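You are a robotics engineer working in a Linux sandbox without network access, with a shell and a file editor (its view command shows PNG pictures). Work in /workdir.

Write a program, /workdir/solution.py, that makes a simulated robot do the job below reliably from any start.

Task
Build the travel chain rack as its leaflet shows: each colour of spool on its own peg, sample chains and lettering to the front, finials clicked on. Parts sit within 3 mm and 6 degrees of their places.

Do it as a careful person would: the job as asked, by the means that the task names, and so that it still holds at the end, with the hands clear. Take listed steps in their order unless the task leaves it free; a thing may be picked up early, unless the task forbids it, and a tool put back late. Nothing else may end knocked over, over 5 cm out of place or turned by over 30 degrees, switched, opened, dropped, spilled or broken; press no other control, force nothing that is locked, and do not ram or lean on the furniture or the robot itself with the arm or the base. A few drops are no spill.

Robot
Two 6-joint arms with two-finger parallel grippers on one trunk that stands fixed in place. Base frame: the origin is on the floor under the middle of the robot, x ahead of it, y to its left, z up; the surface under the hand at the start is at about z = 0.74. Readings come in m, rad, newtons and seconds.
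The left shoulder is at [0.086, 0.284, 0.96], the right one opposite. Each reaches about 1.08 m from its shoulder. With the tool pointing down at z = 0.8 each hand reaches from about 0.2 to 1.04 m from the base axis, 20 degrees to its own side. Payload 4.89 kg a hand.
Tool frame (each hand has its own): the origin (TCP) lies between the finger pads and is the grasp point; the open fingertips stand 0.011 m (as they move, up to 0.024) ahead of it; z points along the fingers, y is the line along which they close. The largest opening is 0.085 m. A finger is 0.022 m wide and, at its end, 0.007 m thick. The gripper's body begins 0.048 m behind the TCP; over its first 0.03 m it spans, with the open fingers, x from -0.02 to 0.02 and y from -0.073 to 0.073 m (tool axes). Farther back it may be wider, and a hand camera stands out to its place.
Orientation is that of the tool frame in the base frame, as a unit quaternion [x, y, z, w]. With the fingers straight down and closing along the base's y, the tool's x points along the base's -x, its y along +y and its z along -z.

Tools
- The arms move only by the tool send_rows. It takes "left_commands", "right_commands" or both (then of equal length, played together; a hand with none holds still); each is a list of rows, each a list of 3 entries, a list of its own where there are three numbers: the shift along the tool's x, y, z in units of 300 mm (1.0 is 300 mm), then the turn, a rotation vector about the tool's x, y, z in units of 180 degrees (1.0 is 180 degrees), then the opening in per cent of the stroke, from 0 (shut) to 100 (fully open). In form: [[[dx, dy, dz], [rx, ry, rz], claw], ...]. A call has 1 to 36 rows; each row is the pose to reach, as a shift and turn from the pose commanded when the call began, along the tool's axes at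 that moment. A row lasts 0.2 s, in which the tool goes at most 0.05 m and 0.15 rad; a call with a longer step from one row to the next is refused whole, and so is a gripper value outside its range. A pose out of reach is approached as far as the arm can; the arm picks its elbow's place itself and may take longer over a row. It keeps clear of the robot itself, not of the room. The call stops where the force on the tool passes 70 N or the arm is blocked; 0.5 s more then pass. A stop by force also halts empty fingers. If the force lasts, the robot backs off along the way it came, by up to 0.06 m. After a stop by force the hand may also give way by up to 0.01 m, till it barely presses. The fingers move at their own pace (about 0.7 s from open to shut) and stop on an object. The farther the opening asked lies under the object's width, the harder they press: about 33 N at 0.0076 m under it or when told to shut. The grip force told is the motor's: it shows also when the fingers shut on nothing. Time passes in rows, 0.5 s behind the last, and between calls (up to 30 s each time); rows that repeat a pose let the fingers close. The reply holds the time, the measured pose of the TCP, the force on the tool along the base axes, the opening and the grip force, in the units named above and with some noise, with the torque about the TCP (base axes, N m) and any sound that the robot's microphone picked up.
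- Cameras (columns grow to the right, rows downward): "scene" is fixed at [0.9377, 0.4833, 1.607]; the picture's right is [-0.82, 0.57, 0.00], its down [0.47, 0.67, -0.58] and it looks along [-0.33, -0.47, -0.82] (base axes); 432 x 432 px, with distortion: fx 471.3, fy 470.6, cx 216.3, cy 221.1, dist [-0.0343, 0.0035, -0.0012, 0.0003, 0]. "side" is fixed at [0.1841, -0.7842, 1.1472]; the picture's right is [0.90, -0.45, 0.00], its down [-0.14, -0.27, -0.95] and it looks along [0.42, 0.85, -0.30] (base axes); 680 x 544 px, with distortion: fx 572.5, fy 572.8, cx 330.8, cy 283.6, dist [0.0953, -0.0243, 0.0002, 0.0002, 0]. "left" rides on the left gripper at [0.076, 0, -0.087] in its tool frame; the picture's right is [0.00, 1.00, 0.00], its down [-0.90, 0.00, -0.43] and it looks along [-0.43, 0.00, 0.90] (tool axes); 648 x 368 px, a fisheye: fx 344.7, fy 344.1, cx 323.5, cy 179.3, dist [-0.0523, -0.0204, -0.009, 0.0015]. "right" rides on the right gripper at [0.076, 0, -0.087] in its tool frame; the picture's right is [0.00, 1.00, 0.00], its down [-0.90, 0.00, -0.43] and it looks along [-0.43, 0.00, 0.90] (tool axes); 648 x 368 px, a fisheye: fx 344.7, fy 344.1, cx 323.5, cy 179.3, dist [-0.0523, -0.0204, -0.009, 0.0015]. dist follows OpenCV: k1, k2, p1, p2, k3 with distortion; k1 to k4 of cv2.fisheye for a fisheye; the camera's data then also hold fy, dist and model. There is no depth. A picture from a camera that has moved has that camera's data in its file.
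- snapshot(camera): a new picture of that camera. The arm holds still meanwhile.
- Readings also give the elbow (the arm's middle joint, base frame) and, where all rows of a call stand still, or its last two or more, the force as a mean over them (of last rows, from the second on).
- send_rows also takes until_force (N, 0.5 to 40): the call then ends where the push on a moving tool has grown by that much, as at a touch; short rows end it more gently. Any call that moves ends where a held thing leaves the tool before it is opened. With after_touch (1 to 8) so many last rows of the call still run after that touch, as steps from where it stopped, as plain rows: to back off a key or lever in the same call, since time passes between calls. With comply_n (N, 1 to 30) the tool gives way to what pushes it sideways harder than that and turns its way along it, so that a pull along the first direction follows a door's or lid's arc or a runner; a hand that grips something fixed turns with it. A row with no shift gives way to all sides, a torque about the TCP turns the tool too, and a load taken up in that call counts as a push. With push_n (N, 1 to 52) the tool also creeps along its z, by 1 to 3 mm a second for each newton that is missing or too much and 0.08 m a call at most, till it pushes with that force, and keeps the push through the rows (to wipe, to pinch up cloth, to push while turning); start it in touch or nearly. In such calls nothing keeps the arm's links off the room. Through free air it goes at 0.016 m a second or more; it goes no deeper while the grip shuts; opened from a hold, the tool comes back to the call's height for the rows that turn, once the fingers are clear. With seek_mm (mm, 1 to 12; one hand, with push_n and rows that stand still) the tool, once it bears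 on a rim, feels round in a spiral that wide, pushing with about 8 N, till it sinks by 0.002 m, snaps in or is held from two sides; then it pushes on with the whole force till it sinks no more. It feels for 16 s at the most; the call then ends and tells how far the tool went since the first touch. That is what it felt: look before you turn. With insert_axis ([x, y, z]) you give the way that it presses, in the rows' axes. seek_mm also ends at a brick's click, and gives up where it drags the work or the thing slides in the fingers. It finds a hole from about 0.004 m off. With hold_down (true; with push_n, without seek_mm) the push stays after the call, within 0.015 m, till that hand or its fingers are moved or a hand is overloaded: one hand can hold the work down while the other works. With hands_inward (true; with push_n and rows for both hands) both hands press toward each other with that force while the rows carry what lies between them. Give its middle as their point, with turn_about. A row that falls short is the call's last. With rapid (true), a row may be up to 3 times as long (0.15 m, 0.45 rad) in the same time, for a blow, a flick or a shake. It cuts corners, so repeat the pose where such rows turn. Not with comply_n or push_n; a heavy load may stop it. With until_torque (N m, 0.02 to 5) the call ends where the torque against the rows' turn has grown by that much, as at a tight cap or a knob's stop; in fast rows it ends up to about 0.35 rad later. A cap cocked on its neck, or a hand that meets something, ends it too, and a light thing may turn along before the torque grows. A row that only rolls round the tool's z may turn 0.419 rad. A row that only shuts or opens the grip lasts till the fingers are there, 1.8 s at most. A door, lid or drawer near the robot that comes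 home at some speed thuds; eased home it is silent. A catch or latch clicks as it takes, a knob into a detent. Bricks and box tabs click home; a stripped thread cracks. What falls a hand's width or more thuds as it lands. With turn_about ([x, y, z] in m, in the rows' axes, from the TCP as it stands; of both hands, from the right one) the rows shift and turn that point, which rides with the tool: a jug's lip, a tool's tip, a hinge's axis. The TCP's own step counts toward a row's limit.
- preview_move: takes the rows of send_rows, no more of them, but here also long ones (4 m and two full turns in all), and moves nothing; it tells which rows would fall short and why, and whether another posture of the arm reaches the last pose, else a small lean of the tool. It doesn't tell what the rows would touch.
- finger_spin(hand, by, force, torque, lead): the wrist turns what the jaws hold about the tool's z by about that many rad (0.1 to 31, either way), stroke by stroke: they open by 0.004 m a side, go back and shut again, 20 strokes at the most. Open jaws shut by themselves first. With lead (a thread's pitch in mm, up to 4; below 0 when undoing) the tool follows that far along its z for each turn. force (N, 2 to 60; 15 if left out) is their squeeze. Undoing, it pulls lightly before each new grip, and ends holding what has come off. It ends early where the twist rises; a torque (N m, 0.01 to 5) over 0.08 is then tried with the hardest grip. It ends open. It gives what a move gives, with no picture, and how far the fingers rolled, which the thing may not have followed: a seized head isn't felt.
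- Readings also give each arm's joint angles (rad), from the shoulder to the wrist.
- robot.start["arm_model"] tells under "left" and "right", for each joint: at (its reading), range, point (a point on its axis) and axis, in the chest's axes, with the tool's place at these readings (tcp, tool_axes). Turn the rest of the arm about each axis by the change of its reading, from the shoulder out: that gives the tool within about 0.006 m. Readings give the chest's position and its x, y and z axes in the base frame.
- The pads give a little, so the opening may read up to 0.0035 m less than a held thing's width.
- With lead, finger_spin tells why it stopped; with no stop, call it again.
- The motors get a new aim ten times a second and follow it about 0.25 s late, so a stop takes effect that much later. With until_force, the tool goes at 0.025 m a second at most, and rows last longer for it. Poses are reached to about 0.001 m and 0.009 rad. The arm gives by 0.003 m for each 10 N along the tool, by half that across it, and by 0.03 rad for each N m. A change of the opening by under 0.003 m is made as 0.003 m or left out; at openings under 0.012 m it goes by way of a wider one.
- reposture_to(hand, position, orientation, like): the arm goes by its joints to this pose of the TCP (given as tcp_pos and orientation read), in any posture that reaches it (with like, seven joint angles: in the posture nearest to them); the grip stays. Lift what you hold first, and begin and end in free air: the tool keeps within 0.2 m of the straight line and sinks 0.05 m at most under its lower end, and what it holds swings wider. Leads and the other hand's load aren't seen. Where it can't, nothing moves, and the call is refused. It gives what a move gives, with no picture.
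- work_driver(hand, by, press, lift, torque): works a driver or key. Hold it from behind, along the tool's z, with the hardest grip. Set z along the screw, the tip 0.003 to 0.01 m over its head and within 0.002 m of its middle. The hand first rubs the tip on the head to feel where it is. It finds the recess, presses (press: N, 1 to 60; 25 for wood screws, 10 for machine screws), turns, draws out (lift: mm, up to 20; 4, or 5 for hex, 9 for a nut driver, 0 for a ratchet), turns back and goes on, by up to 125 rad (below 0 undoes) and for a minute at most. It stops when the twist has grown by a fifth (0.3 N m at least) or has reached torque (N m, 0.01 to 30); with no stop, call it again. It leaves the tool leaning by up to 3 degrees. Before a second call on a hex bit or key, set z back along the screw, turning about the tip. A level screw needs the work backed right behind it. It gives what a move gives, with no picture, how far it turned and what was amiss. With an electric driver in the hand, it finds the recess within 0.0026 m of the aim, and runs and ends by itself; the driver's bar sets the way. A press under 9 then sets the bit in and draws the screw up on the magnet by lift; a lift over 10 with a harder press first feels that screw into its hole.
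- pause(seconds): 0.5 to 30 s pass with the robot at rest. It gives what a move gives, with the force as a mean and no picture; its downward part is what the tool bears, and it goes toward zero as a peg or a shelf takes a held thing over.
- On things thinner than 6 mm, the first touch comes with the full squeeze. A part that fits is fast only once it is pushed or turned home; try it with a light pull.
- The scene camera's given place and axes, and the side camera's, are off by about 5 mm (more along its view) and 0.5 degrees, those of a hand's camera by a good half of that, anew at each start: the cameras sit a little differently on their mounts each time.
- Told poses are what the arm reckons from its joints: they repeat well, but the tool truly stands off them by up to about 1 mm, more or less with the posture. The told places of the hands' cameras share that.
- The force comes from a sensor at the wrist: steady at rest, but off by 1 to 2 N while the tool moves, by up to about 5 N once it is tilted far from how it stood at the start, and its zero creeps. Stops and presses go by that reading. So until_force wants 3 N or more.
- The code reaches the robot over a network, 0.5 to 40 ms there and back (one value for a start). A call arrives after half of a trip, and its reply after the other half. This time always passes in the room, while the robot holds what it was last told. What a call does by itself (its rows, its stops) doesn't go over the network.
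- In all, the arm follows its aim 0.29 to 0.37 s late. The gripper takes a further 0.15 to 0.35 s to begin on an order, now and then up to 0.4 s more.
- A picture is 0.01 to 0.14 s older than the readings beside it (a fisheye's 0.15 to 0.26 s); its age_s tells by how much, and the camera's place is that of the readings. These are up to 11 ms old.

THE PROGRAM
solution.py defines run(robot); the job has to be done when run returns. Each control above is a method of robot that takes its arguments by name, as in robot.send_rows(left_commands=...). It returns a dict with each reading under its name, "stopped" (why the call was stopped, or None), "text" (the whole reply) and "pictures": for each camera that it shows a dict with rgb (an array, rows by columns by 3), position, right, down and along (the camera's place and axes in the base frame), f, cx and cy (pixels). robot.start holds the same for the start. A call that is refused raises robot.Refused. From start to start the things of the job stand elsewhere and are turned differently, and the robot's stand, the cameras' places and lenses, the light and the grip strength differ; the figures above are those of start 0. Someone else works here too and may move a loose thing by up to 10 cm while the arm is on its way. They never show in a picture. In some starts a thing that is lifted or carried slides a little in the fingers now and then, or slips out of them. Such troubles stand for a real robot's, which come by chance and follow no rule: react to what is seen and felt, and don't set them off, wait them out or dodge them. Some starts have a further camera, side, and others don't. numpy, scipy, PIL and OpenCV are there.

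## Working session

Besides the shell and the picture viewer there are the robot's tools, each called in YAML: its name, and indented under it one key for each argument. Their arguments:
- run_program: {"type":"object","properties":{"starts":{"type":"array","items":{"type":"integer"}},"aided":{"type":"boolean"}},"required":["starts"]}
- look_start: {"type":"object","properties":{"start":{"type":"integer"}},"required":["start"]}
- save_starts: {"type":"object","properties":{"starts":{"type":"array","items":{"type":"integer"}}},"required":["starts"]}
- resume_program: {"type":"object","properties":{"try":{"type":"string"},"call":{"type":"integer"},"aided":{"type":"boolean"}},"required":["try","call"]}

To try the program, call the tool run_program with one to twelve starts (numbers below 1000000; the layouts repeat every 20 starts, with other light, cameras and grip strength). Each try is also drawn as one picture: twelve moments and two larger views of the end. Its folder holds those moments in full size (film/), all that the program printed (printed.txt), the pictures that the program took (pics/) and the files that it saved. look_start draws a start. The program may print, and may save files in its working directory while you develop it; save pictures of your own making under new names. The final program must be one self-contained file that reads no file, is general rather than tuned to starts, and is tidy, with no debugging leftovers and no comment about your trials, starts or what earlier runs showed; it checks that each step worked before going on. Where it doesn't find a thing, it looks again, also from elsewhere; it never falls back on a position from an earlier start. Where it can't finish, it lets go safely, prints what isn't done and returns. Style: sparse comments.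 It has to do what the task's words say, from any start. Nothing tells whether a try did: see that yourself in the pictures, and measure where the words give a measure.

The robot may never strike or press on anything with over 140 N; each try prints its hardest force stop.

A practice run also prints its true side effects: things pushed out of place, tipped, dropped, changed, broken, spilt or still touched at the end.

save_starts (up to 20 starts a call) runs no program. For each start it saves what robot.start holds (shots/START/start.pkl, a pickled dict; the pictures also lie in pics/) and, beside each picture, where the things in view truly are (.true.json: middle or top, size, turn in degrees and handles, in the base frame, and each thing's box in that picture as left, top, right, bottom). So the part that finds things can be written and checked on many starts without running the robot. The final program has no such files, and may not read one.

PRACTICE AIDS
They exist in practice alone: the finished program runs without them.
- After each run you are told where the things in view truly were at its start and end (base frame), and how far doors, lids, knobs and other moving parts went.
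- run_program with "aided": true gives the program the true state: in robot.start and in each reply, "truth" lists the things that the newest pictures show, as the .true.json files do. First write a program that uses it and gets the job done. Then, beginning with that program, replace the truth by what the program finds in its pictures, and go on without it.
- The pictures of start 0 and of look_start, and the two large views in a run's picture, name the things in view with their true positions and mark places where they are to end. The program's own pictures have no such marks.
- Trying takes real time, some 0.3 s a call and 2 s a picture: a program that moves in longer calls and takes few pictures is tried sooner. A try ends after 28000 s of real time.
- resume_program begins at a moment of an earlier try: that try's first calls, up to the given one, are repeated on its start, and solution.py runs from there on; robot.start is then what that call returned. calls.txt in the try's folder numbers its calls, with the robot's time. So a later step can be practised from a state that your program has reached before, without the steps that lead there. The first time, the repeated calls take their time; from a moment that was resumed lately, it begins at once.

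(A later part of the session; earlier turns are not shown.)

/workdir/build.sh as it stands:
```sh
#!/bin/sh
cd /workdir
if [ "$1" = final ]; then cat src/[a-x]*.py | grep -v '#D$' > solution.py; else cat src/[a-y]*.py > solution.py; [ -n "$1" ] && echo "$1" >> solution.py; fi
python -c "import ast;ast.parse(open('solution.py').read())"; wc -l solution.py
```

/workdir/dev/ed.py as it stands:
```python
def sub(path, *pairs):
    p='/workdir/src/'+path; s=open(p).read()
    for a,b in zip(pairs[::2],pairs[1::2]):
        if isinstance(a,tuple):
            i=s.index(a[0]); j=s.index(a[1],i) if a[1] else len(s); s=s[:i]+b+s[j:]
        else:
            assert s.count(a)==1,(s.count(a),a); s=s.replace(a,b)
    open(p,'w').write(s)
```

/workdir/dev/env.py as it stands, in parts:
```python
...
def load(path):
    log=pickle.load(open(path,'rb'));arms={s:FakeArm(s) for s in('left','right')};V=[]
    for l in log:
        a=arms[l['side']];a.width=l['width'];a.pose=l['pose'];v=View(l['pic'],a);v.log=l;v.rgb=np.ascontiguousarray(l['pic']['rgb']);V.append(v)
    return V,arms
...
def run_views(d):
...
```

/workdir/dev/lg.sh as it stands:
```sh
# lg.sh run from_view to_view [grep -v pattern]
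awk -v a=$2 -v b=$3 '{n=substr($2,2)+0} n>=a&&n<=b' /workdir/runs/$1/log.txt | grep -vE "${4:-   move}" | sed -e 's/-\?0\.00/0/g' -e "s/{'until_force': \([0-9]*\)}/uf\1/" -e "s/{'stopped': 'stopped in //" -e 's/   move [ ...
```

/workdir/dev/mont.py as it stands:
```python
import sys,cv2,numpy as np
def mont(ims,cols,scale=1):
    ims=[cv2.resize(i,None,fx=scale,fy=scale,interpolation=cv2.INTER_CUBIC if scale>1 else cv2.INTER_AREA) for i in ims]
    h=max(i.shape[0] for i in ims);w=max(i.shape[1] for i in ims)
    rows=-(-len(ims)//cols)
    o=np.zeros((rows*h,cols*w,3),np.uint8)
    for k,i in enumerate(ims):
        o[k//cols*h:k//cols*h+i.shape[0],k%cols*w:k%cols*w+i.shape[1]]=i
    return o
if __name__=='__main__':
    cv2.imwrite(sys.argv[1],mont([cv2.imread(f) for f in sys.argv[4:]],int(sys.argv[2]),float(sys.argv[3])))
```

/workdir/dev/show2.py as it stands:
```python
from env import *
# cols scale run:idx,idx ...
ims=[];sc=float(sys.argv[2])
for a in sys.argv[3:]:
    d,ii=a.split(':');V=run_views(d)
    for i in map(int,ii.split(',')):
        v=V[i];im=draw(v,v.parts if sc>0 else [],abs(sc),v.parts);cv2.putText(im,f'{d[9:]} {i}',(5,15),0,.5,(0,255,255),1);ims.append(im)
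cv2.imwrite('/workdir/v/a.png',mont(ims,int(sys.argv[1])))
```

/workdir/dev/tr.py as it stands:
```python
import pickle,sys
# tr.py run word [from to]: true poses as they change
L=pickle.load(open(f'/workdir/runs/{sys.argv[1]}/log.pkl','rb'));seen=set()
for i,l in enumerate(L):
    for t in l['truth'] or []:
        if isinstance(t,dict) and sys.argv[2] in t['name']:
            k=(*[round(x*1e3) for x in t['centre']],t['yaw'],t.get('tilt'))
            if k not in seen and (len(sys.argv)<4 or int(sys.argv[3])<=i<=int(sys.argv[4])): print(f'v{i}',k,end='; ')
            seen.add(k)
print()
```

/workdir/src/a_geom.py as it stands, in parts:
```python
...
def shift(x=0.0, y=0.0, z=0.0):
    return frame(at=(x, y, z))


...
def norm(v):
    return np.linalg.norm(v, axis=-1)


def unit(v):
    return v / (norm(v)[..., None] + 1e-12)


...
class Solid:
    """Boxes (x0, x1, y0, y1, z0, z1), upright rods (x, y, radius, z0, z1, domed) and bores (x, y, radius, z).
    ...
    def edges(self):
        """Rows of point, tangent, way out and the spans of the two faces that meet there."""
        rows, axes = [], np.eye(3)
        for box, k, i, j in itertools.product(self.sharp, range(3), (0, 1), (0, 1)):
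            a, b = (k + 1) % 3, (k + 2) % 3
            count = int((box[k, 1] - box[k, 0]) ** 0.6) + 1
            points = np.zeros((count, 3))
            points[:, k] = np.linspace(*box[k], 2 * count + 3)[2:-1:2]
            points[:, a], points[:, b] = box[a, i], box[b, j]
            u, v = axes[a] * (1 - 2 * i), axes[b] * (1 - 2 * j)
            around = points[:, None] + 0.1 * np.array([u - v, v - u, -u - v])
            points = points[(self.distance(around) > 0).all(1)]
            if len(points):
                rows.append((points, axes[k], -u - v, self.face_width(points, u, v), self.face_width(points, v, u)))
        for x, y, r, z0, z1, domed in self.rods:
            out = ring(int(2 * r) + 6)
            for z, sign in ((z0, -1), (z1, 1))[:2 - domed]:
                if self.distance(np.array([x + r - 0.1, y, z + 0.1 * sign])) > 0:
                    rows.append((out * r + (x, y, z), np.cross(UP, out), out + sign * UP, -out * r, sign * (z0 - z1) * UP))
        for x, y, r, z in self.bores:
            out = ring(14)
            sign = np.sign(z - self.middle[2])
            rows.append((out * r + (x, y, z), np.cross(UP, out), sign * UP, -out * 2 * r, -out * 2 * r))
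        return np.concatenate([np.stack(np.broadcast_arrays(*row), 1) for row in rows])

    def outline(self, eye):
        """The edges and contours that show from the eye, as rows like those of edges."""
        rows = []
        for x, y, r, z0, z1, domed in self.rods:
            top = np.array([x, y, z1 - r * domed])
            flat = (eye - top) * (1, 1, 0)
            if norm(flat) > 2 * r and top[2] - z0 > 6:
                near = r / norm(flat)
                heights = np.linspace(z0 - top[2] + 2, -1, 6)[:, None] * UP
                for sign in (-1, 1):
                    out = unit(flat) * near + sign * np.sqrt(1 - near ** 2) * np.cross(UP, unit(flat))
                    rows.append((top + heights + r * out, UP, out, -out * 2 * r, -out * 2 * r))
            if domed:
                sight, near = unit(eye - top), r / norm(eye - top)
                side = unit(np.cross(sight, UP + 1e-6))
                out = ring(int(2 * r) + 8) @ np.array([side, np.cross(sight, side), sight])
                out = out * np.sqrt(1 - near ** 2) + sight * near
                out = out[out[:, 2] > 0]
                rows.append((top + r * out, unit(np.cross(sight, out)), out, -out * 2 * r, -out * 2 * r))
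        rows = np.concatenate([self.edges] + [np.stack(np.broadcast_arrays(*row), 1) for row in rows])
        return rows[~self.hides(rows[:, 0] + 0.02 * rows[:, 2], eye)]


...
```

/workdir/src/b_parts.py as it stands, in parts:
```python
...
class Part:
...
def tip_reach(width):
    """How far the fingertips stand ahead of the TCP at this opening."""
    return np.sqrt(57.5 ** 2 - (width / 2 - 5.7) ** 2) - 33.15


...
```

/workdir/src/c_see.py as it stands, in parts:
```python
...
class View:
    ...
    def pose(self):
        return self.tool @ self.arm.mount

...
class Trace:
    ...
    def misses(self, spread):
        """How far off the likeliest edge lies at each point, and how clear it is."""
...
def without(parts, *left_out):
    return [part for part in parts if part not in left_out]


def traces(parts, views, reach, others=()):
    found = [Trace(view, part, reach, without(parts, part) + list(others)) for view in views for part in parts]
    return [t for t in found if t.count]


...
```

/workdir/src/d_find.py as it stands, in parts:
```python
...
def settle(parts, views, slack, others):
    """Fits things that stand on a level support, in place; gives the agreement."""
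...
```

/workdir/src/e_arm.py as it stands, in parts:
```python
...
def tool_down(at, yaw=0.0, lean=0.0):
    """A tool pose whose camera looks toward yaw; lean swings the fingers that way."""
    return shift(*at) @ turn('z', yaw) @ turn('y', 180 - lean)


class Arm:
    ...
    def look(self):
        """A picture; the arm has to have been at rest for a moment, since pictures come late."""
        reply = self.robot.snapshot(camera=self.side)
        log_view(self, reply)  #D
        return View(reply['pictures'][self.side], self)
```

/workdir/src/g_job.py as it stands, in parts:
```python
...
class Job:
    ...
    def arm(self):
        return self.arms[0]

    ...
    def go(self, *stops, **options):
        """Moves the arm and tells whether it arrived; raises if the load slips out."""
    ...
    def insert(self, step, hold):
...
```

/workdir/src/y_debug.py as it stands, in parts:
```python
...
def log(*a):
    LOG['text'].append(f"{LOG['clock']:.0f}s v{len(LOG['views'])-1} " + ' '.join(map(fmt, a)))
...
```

View /workdir/v/a.png

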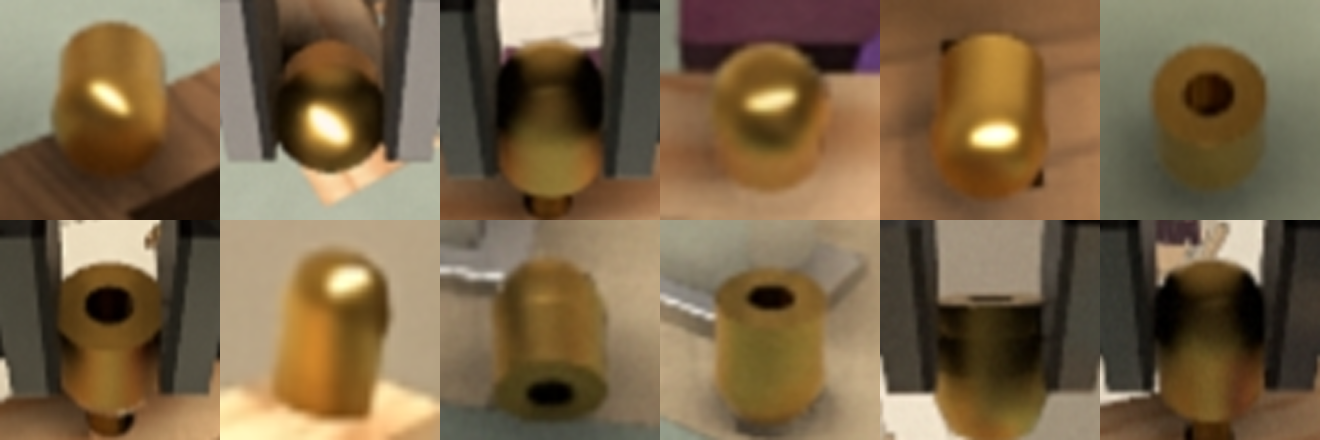

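```bash
cd /workdir && export OMP_NUM_THREADS=1; cp -r src bak/src_0600; python - <<'E'
import sys;sys.path.insert(0,'dev')
from ed import sub
sub('src/a_geom.py','[:2 - domed]','[:1 if domed else 2]',
"sight, near = unit(eye - top), r / norm(eye - top)","sight, near = unit(eye - top), r * domed / norm(eye - top)",
"rows.append((top + r * out, unit(np.cross(sight, out))","rows.append((top + r * domed * out, unit(np.cross(sight, out))")
E
cat > dev/fin2.py <<'E'
from env import *
from scipy.optimize import least_squares
G=[]
for d in ('014_start101','014_start103','014_start104','014_start107','014_start109','014_start110','014_start111','014_start117'):
    V=run_views(d)
    for l in open(f'/workdir/runs/{d}/log.txt'):
        if '== plan finial to (' in l:
            i=int(l.split()[1][1:])+1;v=V[i]
            p=min([p for p in v.parts if p.kind=='finial'],key=lambda p:norm(p.middle-v.tool[:3,3]))
            S=[u for u in V[:13] if u.arm.side==v.arm.side]
            for u in S: u.arm=v.arm
            G.append((p,[v]+S,without(v.parts,p)))
for r,rb,top in [(8,8,22)]+list(itertools.product((7.5,8),(8.2,8.5,8.8),(21.5,22.5,23.5))):
    so=Solid(rods=[(0,0,r,0,top,rb/r)]);a=[];b=[];sh=[]
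    for p,vs,o in G:
        q=Part('finial',p.pose,so);sh.append(settle([q],vs,1.5,o))
        for t in traces([q],vs,3,o):
            m,w=t.misses(1.5);(a if t.view is vs[0] else b).append(np.minimum(m*m,1))
    print(r,rb,top,round(np.concatenate(a).mean(),3),round(np.concatenate(b).mean(),3),round(np.mean(sh),3))
E
python dev/fin2.py
```

```text
Traceback (most recent call last):
  File "<stdin>", line 3, in <module>
  File "/workdir/dev/ed.py", line 2, in sub
    p='/workdir/src/'+path; s=open(p).read()
                              ~~~~^^^
FileNotFoundError: [Errno 2] No such file or directory: '/workdir/src/src/a_geom.py'
Traceback (most recent call last):
  File "/workdir/dev/fin2.py", line 16, in <module>
    q=Part('finial',p.pose,so);sh.append(settle([q],vs,1.5,o))
                                         ~~~~~~^^^^^^^^^^^^^^
  File "/workdir/src/d_find.py", line 133, in settle
    move, share = fit(parts, views, carrier, (slack, slack, 0, 0, 0, min(spin, 12)), others)
                  ~~~^^^^^^^^^^^^^^^^^^^^^^^^^^^^^^^^^^^^^^^^^^^^^^^^^^^^^^^^^^^^^^^^^^^^^^^
  File "/workdir/src/c_see.py", line 173, in fit
    here, found = traced(3)
                  ~~~~~~^^^
  File "/workdir/src/c_see.py", line 171, in traced
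    return here, traces([part.at(here @ inv(carrier) @ part.pose) for part in parts], views, reach, others)
                 ~~~~~~^^^^^^^^^^^^^^^^^^^^^^^^^^^^^^^^^^^^^^^^^^^^^^^^^^^^^^^^^^^^^^^^^^^^^^^^^^^^^^^^^^^^
  File "/workdir/src/c_see.py", line 135, in traces
    found = [Trace(view, part, reach, without(parts, part) + list(others)) for view in views for part in parts]
             ~~~~~^^^^^^^^^^^^^^^^^^^^^^^^^^^^^^^^^^^^^^^^^^^^^^^^^^^^^^^^
  File "/workdir/src/c_see.py", line 87, in __init__
    rows = part.solid.outline(apply(inv(pose), view.eye))
  File "/workdir/src/a_geom.py", line 209, in outline
    rows = np.concatenate([self.edges] + [np.stack(np.broadcast_arrays(*row), 1) for row in rows])
                           ^^^^^^^^^^
  File "/workdir/src/a_geom.py", line 181, in edges
    for z, sign in ((z0, -1), (z1, 1))[:2 - domed]:
                   ~~~~~~~~~~~~~~~~~~~^^^^^^^^^^^^
TypeError: slice indices must be integers or None or have an __index__ method
```

```bash
cd /workdir && export OMP_NUM_THREADS=1; python - <<'E'
import sys;sys.path.insert(0,'dev')
from ed import sub
sub('a_geom.py','[:2 - domed]','[:1 if domed else 2]',
"sight, near = unit(eye - top), r / norm(eye - top)","sight, near = unit(eye - top), r * domed / norm(eye - top)",
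"rows.append((top + r * out, unit(np.cross(sight, out))","rows.append((top + r * domed * out, unit(np.cross(sight, out))")
E
python dev/fin2.py
```

```text
8 8 22 0.276 0.212 0.971
7.5 8.2 21.5 0.373 0.146 0.962
7.5 8.2 22.5 0.363 0.195 0.958
7.5 8.2 23.5 0.514 0.268 0.911
7.5 8.5 21.5 0.381 0.192 0.957
7.5 8.5 22.5 0.438 0.252 0.931
7.5 8.5 23.5 0.567 0.326 0.868
7.5 8.8 21.5 0.416 0.25 0.931
7.5 8.8 22.5 0.507 0.313 0.884
7.5 8.8 23.5 0.593 0.382 0.819
8 8.2 21.5 0.288 0.219 0.968
8 8.2 22.5 0.404 0.263 0.952
8 8.2 23.5 0.523 0.34 0.899
8 8.5 21.5 0.352 0.267 0.956
8 8.5 22.5 0.499 0.322 0.923
8 8.5 23.5 0.567 0.403 0.857
8 8.8 21.5 0.44 0.325 0.918
8 8.8 22.5 0.562 0.384 0.866
8 8.8 23.5 0.588 0.457 0.79
```

```bash
cd /workdir && export OMP_NUM_THREADS=1; cp bak/src_0600/a_geom.py src/; for s in 130 131; do f=runs/015_start$s/log.txt; n=$(grep -n '== DROP sign' $f | tail -1 | cut -d: -f1); head -n $n $f | grep '== plan' | tail -1| cut -d' ' -f2- | cut -c1-170; tail -n +$n $f | grep -v '   move' | grep -v 'confirm [bc]\|in hand' | cut -d' ' -f2- | cut -c1-150 | uniq | head -24; done; grep -h -A12 '== DROP sign' runs/01[35]*/log.txt | grep -E 'DROP sign [0-9]|refind sign|hunted' | cut -d' ' -f2- | cut -c1-120
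```

```text
v99 == plan sign to (0, 66, 196) cost 0.16 left [0.00 0.00 38.0] (c0.1 lean 0 open 27 drop 0 roll 84 str 435) (c0.0 lean 0 open 11 drop 0 roll 68 str 656)
v100 == DROP sign 2 [24.3 -41.7 149.3]
v100 TROUBLE DROP sign
v104 confirm stand 1 0.98 [-0.01 0.12 -0.00 -0.00 -0.00 -0.06]
v104 refind sign [(0.93, '[547.7 306.8 742.5]', 90), (0.32, '[829.8 549.7 765.0]', 0)]
v104 front sign 4.37
v104 TROUBLE there is no way to take and place the sign
v104 real 1891.83 cpu 187.57
v86 == plan sign to None cost 0.22 left [15.0 0.00 38.0] (c0.1 lean 0 open 27 drop 0 roll -89 str 500) (c0.0 lean 0 open 11 drop 0 roll -31 str 502)
v87 == DROP sign 1 [-35.5 -70.8 30.9]
v87 TROUBLE DROP sign
v87 == plan finial to (-90, 66, 205) cost 3.72 left [8.3 0.00 17.8] (c0.3 lean 14 open 38 drop 0 roll -51 str 506) (c0.7 lean 45 open 22 drop 0 roll -
v88 confirm finial 1 0.72 [1.4 0.77 -2.3 1.7 0.21 1.1]
v90 inserted [0.00 0.00 0.00] 4.49 [0.13 -0.54 4.5] [0.71 -0.01 2.1]
v90 inserted [-1.2 0.00 0.00] -1.11 [-0.20 -0.43 -1.1] [0.86 -2.9 4.0]
v91 confirm finial 1 0.45 [-0.36 0.14 -0.00 -0.00 -0.00 0.00]
v95 confirm finial 1 0.45 [0.79 0.90 -0.00 0.00 0.00 0.00]
v95 refind sign [(0.76, '[625.5 274.5 742.5]', 90), (0.14, '[665.8 225.2 742.5]', 90)]
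v95 hunted [(0.76, '[625.5 274.5 742.5]', 90), (0.88, '[624.8 271.9 754.0]', 66), (0.88, '[624.8 271.7 754.3]', 67), (0.87, '[625.0 271.7 755.0]', 67)
v95 front sign 0.64
v95 refind finial []
v95 hunted [(0.81, '[832.7 174.3 957.5]', 14), (0.81, '[832.7 174.3 957.7]', 14), (0.8, '[832.6 174.4 958.0]', 15), (0.8, '[832.7 174.3 957.8]', 14)]
v95 TROUBLE the finial is not on its seat
v95 == plan finial to (-90, 66, 205) cost 0.47 left [0.00 0.00 17.8] (c0.1 lean 14 open 38 drop 0 roll -65 str 742) (c0.1 lean 0 open 22 drop 0 roll -
v96 confirm finial 1 0.59 [-0.26 -0.54 0.10 0.00 0.00 0.00]
v98 inserted [0.00 0.00 0.00] 0.39 [0.28 -0.30 0.39] [-0.45 -0.46 4.8]
v99 confirm finial 1 0.86 [-0.15 0.68 -0.00 -0.00 0.00 0.00]
v99 pressed 22 [0.55 0.09 -2.0] [-1.0 0.50 20.3] ['snap']
v99 == plan sign to (0, 66, 196) cost 2.21 right [-25.0 -9.3 25.0] (c0.0 lean 24 open 72 drop 0 roll -45 str 740) left [25.0 0.00 38.0] (c0.1 lean 45 
v100 confirm sign 1 0.71 [0.82 -0.81 -1.8 -0.01 -0.46 0.20]
v100 TROUBLE the fingers missed the sign
v104 confirm stand 1 0.86 [-0.38 1.0 -0.00 -0.00 -0.00 0.18]
v104 refind sign [(0.44, '[851.9 58.9 765.0]', 0), (0.39, '[870.7 541.8 765.0]', 0), (0.32, '[627.8 235.7 742.5]', 90)]
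v96 == DROP sign 6 [14.6 -73.4 196.2]
v100 refind sign [(0.33, '[544.6 417.1 742.5]', 90), (0.3, '[859.8 -107.8 765.0]', 0), (0.14, '[917.0 227.3 765.0]', 0)]
v100 hunted [(0.9, '[777.4 174.6 761.1]', 92), (0.89, '[777.0 174.8 761.7]', 92), (0.89, '[777.0 174.8 761.8]', 88), (0.
v130 == DROP sign 6 [116.3 -122.0 182.6]
v134 refind sign [(0.92, '[695.4 341.0 742.5]', 90), (0.29, '[650.1 362.1 742.5]', 90), (0.28, '[644.6 353.1 742.5]', 90
v110 == DROP sign 4 [50.0 -87.5 185.5]
v114 refind sign [(0.33, '[856.7 102.6 765.0]', 0), (0.32, '[848.5 85.2 765.0]', 0), (0.3, '[571.5 420.6 765.0]', 0)]
v114 hunted [(0.93, '[695.7 203.0 762.8]', 89), (0.93, '[695.7 203.1 762.9]', 89), (0.93, '[695.7 203.0 762.8]', 89), (0
v100 == DROP sign 2 [24.3 -41.7 149.3]
v104 refind sign [(0.93, '[547.7 306.8 742.5]', 90), (0.32, '[829.8 549.7 765.0]', 0)]
v87 == DROP sign 1 [-35.5 -70.8 30.9]
v103 == DROP sign 2 [16.8 -26.8 147.1]
v107 refind sign [(0.24, '[938.0 208.7 765.0]', 0), (0.2, '[710.1 499.2 765.0]', 0), (0.06, '[671.7 472.3 742.5]', 90)]
v107 hunted [(0.92, '[737.1 192.3 783.8]', 0), (0.92, '[737.1 192.3 783.9]', 0), (0.92, '[737.1 192.3 783.9]', 0), (0.92
```

```bash
cd /workdir && export OMP_NUM_THREADS=1; cat dev/plan1.py; python dev/show2.py 2 1.2 015_start130:102,104 015_start131:100,104
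```

```text
from env import *
# dry planning of the whole job from recorded surveys
class Rob: pass
def world(d):
    V,P=surveyed(d);r=Rob();r.start=pickle.load(open(f'shots/{int(d[9:])%20}/start.pkl','rb'));job=Job(r)
    job.parts=[p for p in P if p.kind not in('easel','leaflet') or p.middle[0]<1060];job.clutter=Clutter(V,job.parts);return job
if __name__=='__main__':
  for d in sys.argv[1:]:
    job=world(d);t0=time.time()
    for _ in range(25):
        steps=job.steps_left()
        if not steps: break
        steps = [step for step in steps if step.kind == steps[0].kind in ('cheek', 'finial')] or steps[:1]
        t,p,step=job.choose(steps)
        if t[-1].arm is not job.arm: job.arms.reverse()
        if len(sys.argv)==2 or not step or p.seat or len(t)>2 or plan_cost(t)>(3.2 if p.kind in('bar','finial') else 2): print(d[9:],p.name,p.seat,step and step.seat,describe(t),flush=True)
        p.pose,p.seat=t[-1].pose,step and step.seat
        if step:p.pose=job.seat_of(step)
    print(d[9:],'time',round(time.time()-t0))
```

View /workdir/v/a.png

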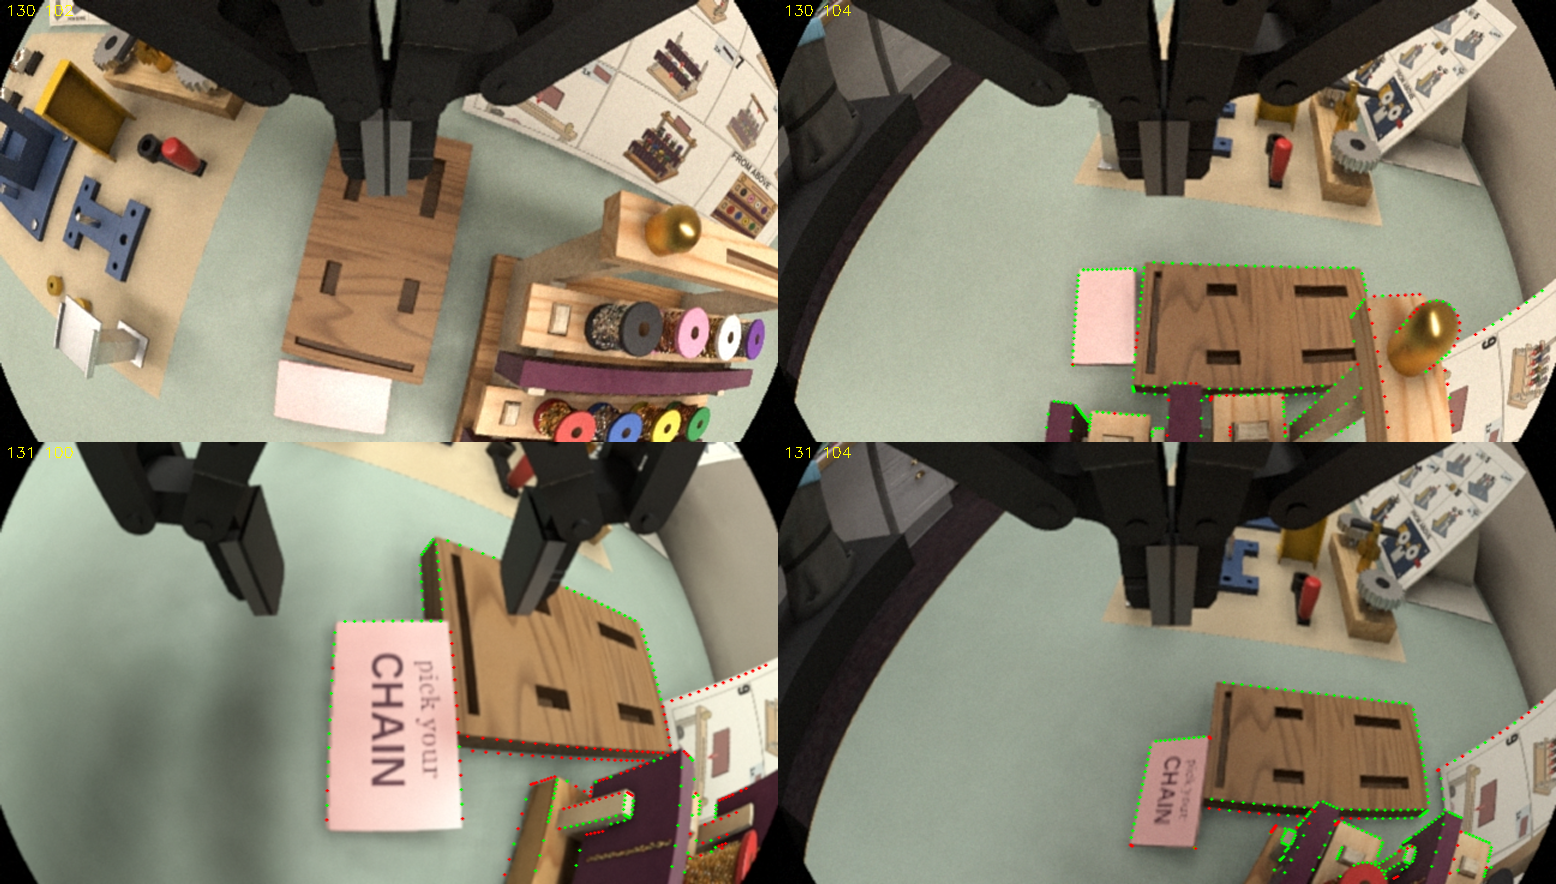

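```bash
cd /workdir && export OMP_NUM_THREADS=1; python - <<'E'
import pickle,numpy as np
L=pickle.load(open('runs/015_start130/log.pkl','rb'));print(L[-1]['call'],L[-1]['side'])
for p in L[-1]['parts']:
    if p[0] in('sign','stand'): print(p[0],p[1][:3].round(2).tolist())
E
tail -4 runs/015_start130/calls.txt | cut -c1-150
cat > dev/t_drag.py <<'E'
def test_drag(robot):
    arm = Arm(robot, 'left'); arm.opening = 0
    at = np.array([547.7, 306.8, 745 + tip_reach(0)])
    tool = tool_down(at, 0)
    arm.go(shift(z=300) @ tool, shift(z=60) @ tool, rest=3); arm.look()
    for way, f in (((-30, 0), 3), ((0, -30), 6)):
        arm.go(shift(z=10) @ tool)
        arm.go(shift(z=-5) @ tool, step=1.5, until_force=4); print(arm.pose[:3, 3], arm.force)
        arm.go(shift(*way) @ arm.pose, step=3, push_n=f); print(arm.pose[:3, 3], arm.force, arm.reply['stopped'])
        arm.go(shift(z=20) @ arm.pose)
        arm.go(shift(z=60) @ tool_down(at, 0), rest=3); arm.look()
        tool = shift(-15) @ tool
TEST = test_drag
E
./build.sh "$(cat dev/t_drag.py)"
```

```text
375 left
stand [[0.13, 0.99, 0.0, 692.54], [-0.99, 0.13, -0.0, 315.49], [-0.0, -0.0, 1.0, 740.0]]
sign [[0.23, 0.0, -0.97, 572.04], [-0.97, -0.0, -0.23, 312.64], [-0.0, 1.0, 0.0, 742.5]]
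373 831.0 s snapshot
374 835.0 s send_rows
375 835.0 s snapshot
376 868.4 s send_rows
1879 solution.py
```

resume_program:
  try: "015_start130"
  call: 375

```text
start 130: the program ran to its end; ended at 858 s after 14 calls; force stops 0; side effects: none; picture: runs/016_start130/film.png
truly, at the start (base frame, m): travel rack base middle [0.637, 0.106, 0.75], turned -82.0 degrees; stepped plywood cheek middle [0.689, 0.345, 0.849], turned -83.0 degrees; stepped plywood cheek middle [0.697, 0.285, 0.849], turned -83.0 degrees; peg shelf middle [0.381, -0.139, 0.758], turned 132.0 degrees; velvet sample bar middle [0.673, -0.199, 0.766], turned -91.0 degrees; peg shelf middle [0.566, -0.192, 0.758], turned -85.0 degrees; velvet sample bar middle [0.776, -0.11, 0.766], turned 88.0 degrees; red painted spool middle [0.48, 0.118, 0.762], turned 102.0 degrees; blue painted spool middle [0.403, 0.313, 0.762], turned 97.0 degrees; yellow painted spool middle [0.442, 0.016, 0.762], turned 70.0 degrees; green painted spool middle [0.418, 0.242, 0.762], turned 105.0 degrees; black painted spool middle [0.518, 0.296, 0.762], turned 100.0 degrees; pink painted spool middle [0.501, 0.003, 0.762], turned 62.0 degrees; white painted spool middle [0.456, 0.331, 0.762], turned -59.0 degrees; purple painted spool middle [0.453, 0.188, 0.762], turned -144.0 degrees; grooved top rail middle [0.626, -0.149, 0.747], turned -88.0 degrees
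truly, at the end (base frame, m): travel rack base middle [0.637, 0.106, 0.75], turned -82.0 degrees; stepped plywood cheek middle [0.624, 0.195, 0.851], turned -81.0 degrees; stepped plywood cheek middle [0.65, 0.017, 0.851], turned -82.0 degrees; peg shelf middle [0.606, 0.102, 0.819], turned 98.0 degrees; velvet sample bar middle [0.641, 0.107, 0.844], turned -82.0 degrees; peg shelf middle [0.671, 0.111, 0.864], turned -82.0 degrees; velvet sample bar middle [0.576, 0.097, 0.799], turned -82.0 degrees; red painted spool middle [0.598, 0.161, 0.833], turned 120.0 degrees; blue painted spool middle [0.603, 0.122, 0.833], turned 150.0 degrees; yellow painted spool middle [0.61, 0.082, 0.833], turned 1.0 degrees; green painted spool middle [0.615, 0.042, 0.833], turned 160.0 degrees; black painted spool middle [0.661, 0.17, 0.878], turned -150.0 degrees; pink painted spool middle [0.668, 0.13, 0.878], turned 41.0 degrees; white painted spool middle [0.673, 0.091, 0.878], turned -112.0 degrees; purple painted spool middle [0.679, 0.051, 0.878], turned 179.0 degrees; grooved top rail middle [0.702, 0.115, 0.938], turned -82.0 degrees
[548.  306.9 768.6] [ 0.3 -1.1  0.6]
[518.3 306.6 768.6] [ 1.9 -0.3  3.2] None
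[532.8 306.8 768.8] [0.1 0.1 0.9]
[533.3 277.4 768.7] [0.3 2.2 6.8] None
```

```bash
cd /workdir && export OMP_NUM_THREADS=1; python dev/show2.py 3 -0.7 016_start130:0,1,2
```

```text
(no output)
```

View /workdir/v/a.png

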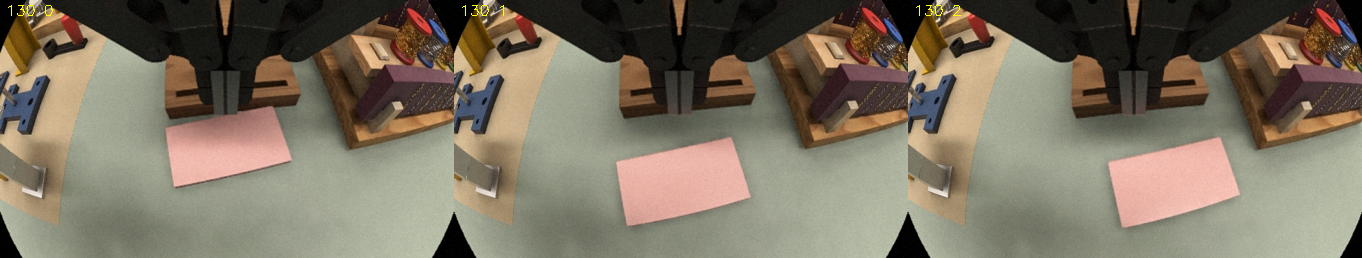

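```bash
cd /workdir && cat > dev/shares.py <<'E'
import glob,sys,re,collections,numpy as np
S=collections.defaultdict(list)
for f in sorted(g for a in sys.argv[1:] for g in glob.glob(f'/workdir/runs/{a}/log.txt')):
    state=None
    for l in open(f):
        if '== plan' in l: state='take'
        elif 'inserted' in l: state='seated'
        elif 'TROUBLE' in l: state=None
        elif 'confirm' in l and state:
            m=re.search(r'v(\d+) confirm (.*) (\d+) (\d\.\d+) ',l)
            if state!='aim' or m[2]=='base': S[state,m[2]].append((float(m[4]),f.split('/')[-2][1:3]+'_'+f.split('start')[1].split('/')[0]+'v'+m[1]))
            state='aim' if state!='seated' else None
for k in sorted(S):
    v=sorted(S[k]);print(*k,len(v),'med',v[len(v)//2][0],' '.join(f'{a}:{b}' for a,b in v[:4] if a<0.68))
E
python dev/shares.py '01[2-5]_*'; grep stock runs/015_start126/log.txt; grep 'white' runs/015_start126/log.txt | cut -c1-120 | head; sed -n 144,176p src/d_find.py
```

```text
aim base 1365 med 0.88 0.42:15_135v87 0.43:15_135v182 0.43:15_135v52 0.44:15_135v111
seated bar 62 med 0.93 
seated black spool 33 med 0.89 0.6:14_104v32
seated blue spool 31 med 0.93 
seated cheek 74 med 0.88 
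seated finial 59 med 0.9 0.38:15_133v116 0.45:15_131v91 0.64:14_109v80
seated green spool 31 med 0.89 
seated pink spool 33 med 0.88 
seated purple spool 31 med 0.91 
seated rail 31 med 0.94 
seated red spool 31 med 0.9 
seated shelf 70 med 0.91 0.56:15_135v50
seated sign 23 med 0.88 
seated white spool 32 med 0.86 
seated yellow spool 31 med 0.92 
take bar 74 med 0.95 
take black spool 46 med 0.81 
take blue spool 35 med 0.9 
take cheek 91 med 0.88 0.47:14_114v45 0.5:14_114v25 0.54:14_114v37 0.55:14_114v41
take finial 96 med 0.96 0.09:12_66v73 0.11:14_113v84 0.44:13_68v142 0.59:15_131v96
take green spool 34 med 0.88 0.07:13_64v97 0.63:13_67v91
take pink spool 34 med 0.9 
take purple spool 36 med 0.88 0.0:15_120v48
take rail 38 med 1.0 
take red spool 34 med 0.87 0.0:12_62v53
take shelf 79 med 0.94 0.0:15_134v26
take sign 32 med 1.0 0.62:12_65v81
take white spool 36 med 0.86 
take yellow spool 36 med 0.89 0.01:12_60v55
45s v12 stock bas 0.95 sta 0.82 eas 0.84 bar 0.90 bar 0.90 she 0.89 she 0.85 rai 0.95 spo 0.95 spo 0.94 spo 0.93 spo 0.92 spo 0.91 spo 0.89 spo 0.86 spo 0.67 fin 0.97 fin 0.97
191s v20 confirm white spool 1 0.46 [1.1 -0.60 -0.00 -0.00 0.00 -0.00]
191s v20 refind white spool [(0.45, '[589.0 319.7 761.5]', 0), (0.1, '[448.0 114.5 761.5]', 0), (0.0, '[441.1 158.8 761.
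235s v24 refind white spool [(0.42, '[589.3 319.5 761.5]', 0), (0.16, '[479.9 483.2 761.5]', 0), (0.13, '[452.6 113.5 76
333s v33 refind white spool [(0.54, '[587.9 320.5 761.5]', 0)]
368s v37 refind white spool [(0.81, '[587.9 320.4 761.5]', 0), (0.0, '[832.1 -150.9 753.5]', 90), (0.0, '[549.6 199.1 75
def hues_at(points, views, others):
    return np.concatenate([view.hues(points, others) for view in views])


def paint_misfits(part, views, others):
    """How unlike each paint the upper sides of a spool's flanges look."""
    points = np.concatenate([ring(12) * r + (0, 0, z) for r, z in ((8.5, 0), (8.5, 43), (13.5, 2.2), (13.5, 40.8))])
    normals = np.r_[[-UP] * 12, [UP] * 12, ring(12), ring(12)] @ part.pose[:3, :3].T
    points, normals = apply(part.pose, points[normals[:, 2] > 0.6]), normals[normals[:, 2] > 0.6]
    hues = np.concatenate([view.hues(points[normals @ unit(view.eye - part.middle) > 0.35], others) for view in views])
    if not len(hues):
        return np.full(len(PAINTS), 0.3)
    return np.percentile(norm((hues[:, None] - list(PAINTS.values())) * (1, 1, 0.4)), 65, axis=0)


def resembles(part, views, others):
    """From 0 to 1: whether the part has its colour and, if small, stands on plain ground."""
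    others = without(others, part)
    if part.kind == 'spool':
        misfits = paint_misfits(part, views, others)
        misfit = misfits[list(PAINTS).index(part.colour)] if part.colour else misfits.min()
        share = np.clip(2 - (2 * misfit - misfits.min()) / 0.35, 0, 1)
    else:
        hues = hues_at(apply(part.pose, part.solid.core), views, others)
        share = min(1, 2 * likeness(hues, part.kind).mean()) if len(hues) else 0.0
    if part.kind in ROUND:
        around = hues_at(ring(16) * (part.solid.radius + 3) + (*part.middle[:2], TABLE), views, [part, *others])
        if len(around):
            share *= min(1, 1.4 * (norm((around - np.median(around, 0)) * (1, 1, 0.7)) < 0.3).mean())
    return share


def merit_of(part, share, views, others):
```

```bash
cd /workdir && sed -n 46,127p src/d_find.py; sh dev/lg.sh 015_start126 29 60 '   move|confirm|in hand|white' 150 | head -14; python dev/tr.py 015_start126 cheek 28 60; cat dev/h.sh dev/hunt3.py; ls v/suite | wc -l
```

```text
class Chart:
    """A grid over a piece of the table, onto which views are laid."""
    CELL = 2.0

    def __init__(self, low=(230, -680), high=(1230, 680)):
        self.low = np.array(low, float)
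        self.shape = tuple(4 * cv2.getOptimalDFTSize(int(n)) for n in (high - self.low) / self.CELL / 4)

    def lay(self, view, height, image):
        """The image as it would lie at this height, and how well the view sees each cell."""
        coarse = grid(*[np.arange(1.5, n, 4) for n in self.shape]) * self.CELL + self.low
        points = np.c_[coarse, np.full(len(coarse), height)].reshape(self.shape[0] // 4, -1, 3)
        sight = view.eye - points
        fine = np.dstack([view.project(points), 1e5 * np.maximum(sight[..., 2], 0) / norm(sight) ** 3])
        u, v, weight = cv2.split(cv2.resize(np.float32(fine), self.shape[::-1]))
        return cv2.remap(image, u, v, cv2.INTER_LINEAR), weight * cv2.remap(view.clear, u, v, cv2.INTER_NEAREST)

    def edges(self, views, height, kind):
        total, seen = np.zeros(self.shape, np.complex64), np.full(self.shape, 0.1, np.float32)
        for view in views:
            hue, weight = self.lay(view, height, view.hue)
            total += weight * edges_of(hue, likeness(hue, kind), 0.05)
            seen += weight
        return total / seen

    def spots(self, views, kind, rest, count):
        """The likeliest poses of a part that lies on the table as rest tells."""
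        solid = SOLIDS[kind]
        rows = solid.outline(apply(inv(rest), (1, 2, 9000)))
        points, tangents = apply(rest, rows[:, 0]), rows[:, 1] @ rest[:3, :3].T
        flat = (np.abs(tangents[:, 2]) < 0.8) & (rows[:, 2] @ rest[2, :3] > -0.05)
        points, tangents = points[flat], tangents[flat]
        spectrum = fft.fft2(self.edges(views, TABLE + np.median(points[:, 2]), kind))
        size = norm(points[:, :2]).max()
        yaws = [0] if kind in ROUND and tilt(rest) < 1 else np.linspace(0, 360, 2 * int(size / 2 + 6), False)
        best, best_yaw = np.full(self.shape, -1.0), np.zeros(self.shape)
        for yaw in yaws:
            cells = np.rint(apply(turn('z', yaw), points)[:, :2] / self.CELL).astype(int) % self.shape
            stamp = np.zeros(self.shape, np.complex64)
            np.add.at(stamp, tuple(cells.T), -(apply(turn('z', yaw), tangents) @ (1, 1j, 0)) ** 2 / len(cells))
            score = fft.ifft2(spectrum * fft.fft2(stamp).conj()).real
            best_yaw[score > best], best = yaw, np.maximum(best, score)
        peaks = np.argwhere((best == ndimage.maximum_filter(best, 7)) & (best > 0.1))
        peaks = peaks[np.argsort(-best[tuple(peaks.T)])[:count]]
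        return [shift(*(self.low + cell * self.CELL), TABLE) @ turn('z', best_yaw[tuple(cell)]) @ rest for cell in peaks]


class Clutter:
    """Things that are not of the kit, as the space where no view sees through to the ground."""
    CELL = 6.0

    def __init__(self, views, parts):
        self.bounds = np.array([(300, -640, TABLE + 3), (1060, 720, TABLE + 240)])
        axes = [np.arange(a, b, self.CELL) for a, b in self.bounds.T]
        points = grid(*axes)
        votes = np.zeros(len(points))
        for view in views:
            ground = np.float32(np.maximum(likeness(view.hue, 'table'), likeness(view.hue, 'mat')) > 0.5)
            ground = cv2.morphologyEx(cv2.medianBlur(ground, 5), cv2.MORPH_OPEN, np.ones((7, 7)))
            verdict = view.clear * view.beside(parts) * (1 - 100 * ground)
            left = votes >= 0
            votes[left] += ndimage.map_coordinates(verdict, view.project(points[left])[:, ::-1].T, order=0)
        votes = votes.reshape([*map(len, axes)])
        # things need a foot, and what lies before the table's edge is the floor
        feet = ndimage.binary_opening((votes[..., :2] >= 3).any(2), np.ones((2, 2)))
        table = np.cumsum(votes[..., 0] < 0, axis=0) > 3
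        filled = (votes >= 3) & ndimage.binary_dilation(feet & table, iterations=3)[..., None]
        sure = (axes[2] < TABLE + 12) | ndimage.binary_erosion(votes >= 5)
        filled = ndimage.binary_propagation(sure & filled, np.ones((3, 3, 3)), filled)
        filled[..., 0] = feet
        self.filled, self.votes = filled, votes  #D
        filled = np.maximum.accumulate(filled[..., ::-1], axis=2)[..., ::-1]
        self.field = self.CELL * (ndimage.distance_transform_edt(~filled) - ndimage.distance_transform_edt(filled) - 0.5)

    def distance(self, points):
        return ndimage.map_coordinates(self.field, (points - self.bounds[0]).T / self.CELL, order=1, mode='nearest')

    def discount(self, part):
        """What a find is worth there: other things may well look like the part."""
        return 1 - 0.25 * (self.distance(apply(part.pose, part.solid.core)) < 15).mean()


v29 == DROP cheek 1 [11.3 -52.2 28.9]
v29 TROUBLE DROP cheek
v33 refind cheek [(0.28, '[760.1 420.0 745.0]', 90), (0.14, '[586.3 352.5 745.0]', 90), (0.12, '[552.8 394.7 842.8]', 0)]
v33 hunted [(0.17, '[841.3 261.8 886.9]', 65), (0.15, '[843.2 262.5 885.3]', 68), (0.14, '[842.8 262.1 882.4]', 74), (0.13, '[839.0 268.6 885.6]', 65)
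v33 hunted [(0.4, '[587.9 320.5 761.5]', 0), (0.39, '[587.7 320.6 761.5]', 1), (0.38, '[587.8 320.0 761.8]', 0), (0.38, '[587.5 321.2 761.0]', 1)]
v37 refind cheek [(0.08, '[654.0 288.1 745.0]', 90), (0.06, '[498.9 -45.0 842.8]', 0), (0.06, '[420.6 -18.9 842.8]', 0)]
v37 hunted [(0.19, '[543.2 287.5 841.1]', 26), (0.19, '[542.3 288.5 838.6]', 26), (0.19, '[542.8 287.0 840.8]', 27), (0.19, '[541.7 288.0 837.8]', 27)
v37 hunted [(0.61, '[587.9 320.4 761.5]', 0), (0.63, '[587.8 320.1 762.6]', 2), (0.6, '[588.0 320.0 762.5]', 2), (0.59, '[587.9 319.6 763.0]', 2)]
v50 refind cheek [(0.3, '[631.3 393.4 745.0]', 90), (0.23, '[612.4 625.6 745.0]', 90), (0.16, '[610.9 626.5 745.0]', 90)]
v50 hunted [(0.21, '[928.6 249.5 941.1]', 48), (0.19, '[919.2 254.2 978.1]', 30), (0.16, '[948.5 266.5 999.3]', 24), (0.15, '[928.7 249.3 941.2]', 48)
v54 refind cheek [(0.29, '[672.3 358.1 842.8]', 0), (0.24, '[691.3 362.8 842.8]', 0), (0.23, '[759.5 413.8 745.0]', 90)]
v54 hunted [(0.17, '[856.5 308.4 918.8]', 84), (0.16, '[855.1 308.8 916.1]', 85), (0.16, '[857.2 311.6 909.5]', 85), (0.11, '[849.1 323.9 919.5]', 89)
v54 TROUBLE the cheek is not to be seen
v58 refind cheek [(0.06, '[653.6 287.2 745.0]', 90), (0.05, '[499.2 -45.5 842.8]', 0), (0.04, '[484.7 -39.8 842.8]', 0)]
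v28 (561, -51, 851, -7.0, 0); v30 (726, -18, 774, -97.0, 76); 
export OMP_NUM_THREADS=1; cd /workdir; set -f
python dev/hunt2.py 0 2 "$@" > v/h0.txt 2>&1 & python dev/hunt2.py 1 2 "$@" > v/h1.txt 2>&1; wait; sort v/h0.txt v/h1.txt
from env import *
rows=[]
for n in sys.argv[1:]:
    p,V,K,cl,T=case(f'v/suite/{n}.pkl');H=Hunt(p,V,K,cl);print(n)
    S=H.seeds(24)
    print(' seeds',' '.join(f'{norm(p.at(s).middle-T[0]):.0f}/{tilt(s):.0f}' for s in S) if T else [p.at(s).middle.round() for s in S[:6]])
    R=[p.at(H.refined(s)) for s in S]
    if T: print(' ref  ',' '.join(f'{norm(r.middle-T[0]):.0f}/{tilt(r.pose):.0f}' for r in R))
    rows.append(np.hstack([cv2.resize(cv2.rotate(np.uint8(np.clip(m,0,1)*255),cv2.ROTATE_180),None,fx=.5,fy=.5) for m in H.masks]))
cv2.imwrite('v/a.png',np.vstack(rows))
48
```

```bash
cd /workdir && sh dev/lg.sh 015_start126 28 30 'white' 130 | head -20
```

```text
v28 confirm cheek 1 0.83 [0.16 -0.94 0 0 0 0.24]
v28 == plan cheek to (90, 0, 8) cost 0.60 right [0 10.0 65.0] (c0.0 lean 10 open 32 drop 0 roll 30 str 704) (c0.0 lean 10 open 16 
v28  l 22 [331.9 619.0 1101.8] err [1.9 -1.0 1.8] F [-0.50 -0.20 0] w 16.70  
v28  r 31 [697.0 126.1 869.2] err [-2.1 -0.16 0.06] F [1.1 -0.38 0.58] w 44.80  
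v29 confirm cheek 1 0.85 [0.34 -0.43 0 0 0 -0.03]
v29  r 1 [697.1 126.1 869.2] err [-1.4 -0.11 0.04] F [0.94 -0.34 0.68] w 32.10  
v29  r 2 [697.9 125.2 823.8] err [-0.81 -0.70 -0.34] F [0.80 -0.30 0.80] w 32.10 uf6 
v29  r 1 [697.9 125.4 823.7] err [-0.56 -0.29 -0.34] F [0.82 0.02 0.86] w 10.50  
v29  r 2 [697.6 125.4 844.9] err [-0.30 0 -0.80] F [1.0 -0.60 -0.50] w 10.50  
v29  r 4 [708.9 73.2 873.8] err [-0.58 -0.11 -0.10] F [0.90 -0.60 0.50] w 16.70  
v29 == DROP cheek 1 [11.3 -52.2 28.9]
v29  r 1 [708.9 73.1 873.9] err [-0.58 -0.21 0] F [0.63 -0.86 0.79] w 10.80  
v29  r 1 [708.8 73.0 873.7] err [-0.50 -0.25 -0.20] F [0.70 -0.60 0.52] w 79.90  
v29  r 1 [708.8 73.0 873.7] err [-0.35 -0.17 -0.14] F [0.72 -0.51 0.47] w 0  
v29 TROUBLE DROP cheek
v29  r 23 [330.9 -620.4 1097.8] err [0.90 -0.40 -2.2] F [0.20 -0.60 0.30] w 0  
v29  l 25 [701.3 154.8 978.5] err [0.66 0.01 -0.47] F [-0.88 -0.33 0.38] w 16.70  
v30  l 17 [765.6 88.7 965.8] err [0.14 0.03 -0.23] F [-1.4 -0.14 0.26] w 16.70  
```

```bash
cd /workdir && export OMP_NUM_THREADS=1; cat dev/suite.py dev/hunt2.py; python dev/suite.py '015_*' | tail -2; ls v/suite | grep '15_' | tr '\n' ' '
```

```text
from env import *
# builds v/suite/*.pkl from the hunts of a run
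os.makedirs('v/suite',exist_ok=True)
for d in sorted(glob.glob('/workdir/runs/'+sys.argv[1])):
    d=d.split('/')[-1];L=pickle.load(open(f'runs/{d}/log.pkl','rb'));n=Counter()
    for i,l in enumerate(L):
        for kind,colour,pose,nv,others in l.get('hunts',[]):
            if nv!=4 or n[kind,colour]>=2: continue
            n[kind,colour]+=1;T=[]
            for m in L[i-3:i+1]:
                for t in m['truth'] or []:
                    if isinstance(t,dict):
                        w=t['name'].split()[0]
                        if KIND.get(w,w)==(colour or kind) and not any(k==kind and norm(Part(k,p).middle-np.array(t['centre'])*1e3)<8 for k,p,_,_ in others): T.append((np.array(t['centre'])*1e3,t.get('tilt')))
            pickle.dump(dict(run=d,views=L[i-3:i+1],kind=kind,colour=colour,**(dict(pose=pose[0],origin=pose[1]) if isinstance(pose,tuple) else dict(pose=pose)),others=others,true=T[-1] if T else None),open(f'v/suite/{d[:3]}_{d[9:]}_{i:03d}_{colour or kind}.pkl','wb'))
    if n:
        cal={l['side']:l['cal'] for l in L};V=[mk_view(dict(l,cal=cal[l['side']])) for l in L[:13]] if all(c[2] is not None for c in cal.values()) else surveyed(d)[0];c=Clutter(V,[v.parts for v in V if v.parts][0]);pickle.dump((c.bounds,np.float16(c.field)),open(f'v/clut_{d}.pkl','wb'))
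from env import *
F=sorted(sum((glob.glob(f'v/suite/{a}.pkl') for a in sys.argv[3:]),[]))[int(sys.argv[1])::int(sys.argv[2])]
for f in F:
    p,V,K,cl,T=case(f);t0=time.time();R=Hunt(p,V,K,cl).find()
    alt=[r.merit for r in R if norm(r.middle-R[0].middle)>12]
    s=f'{R[0].merit:.2f}({R[0].share:.2f}) '+(f'd{norm(R[0].middle-T[0]):.0f}' if T else fmt(R[0].middle))+f' t{tilt(R[0].pose):.0f}/{T and T[1]} alt {max(alt,default=0):.2f}' if R else '-'
    print(f[8:-4],s,f'{time.time()-t0:.0f}s',flush=True)
015_120_047_purple.pkl 015_120_052_purple.pkl 015_120_065_blue.pkl 015_120_094_finial.pkl 015_120_099_finial.pkl 015_120_114_sign.pkl 015_122_017_cheek.pkl 015_122_052_purple.pkl 015_122_081_bar.pkl 015_122_094_finial.pkl 015_122_103_finial.pkl 015_122_103_sign.pkl 015_125_033_black.pkl 015_125_062_yellow.pkl 015_125_083_rail.pkl 015_125_098_finial.pkl 015_125_103_finial.pkl 015_126_020_cheek.pkl 015_126_020_white.pkl 015_126_024_cheek.pkl 015_126_024_white.pkl 015_130_033_black.pkl 015_130_064_yellow.pkl 015_130_087_rail.pkl 015_130_104_sign.pkl 015_131_021_cheek.pkl 015_131_086_finial.pkl 015_131_095_finial.pkl 015_131_095_sign.pkl 015_131_104_sign.pkl 015_133_068_bar.pkl 015_133_077_bar.pkl 015_133_090_finial.pkl 015_133_094_finial.pkl 015_134_025_shelf.pkl 015_134_030_shelf.pkl 015_134_075_bar.pkl 015_134_096_finial.pkl 015_134_107_sign.pkl 015_135_029_shelf.pkl 015_135_041_shelf.pkl 015_135_057_base.pkl 015_135_057_black.pkl 015_135_068_base.pkl 015_135_068_black.pkl 015_137_065_bar.pkl 015_137_078_rail.pkl 015_137_087_finial.pkl 
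```

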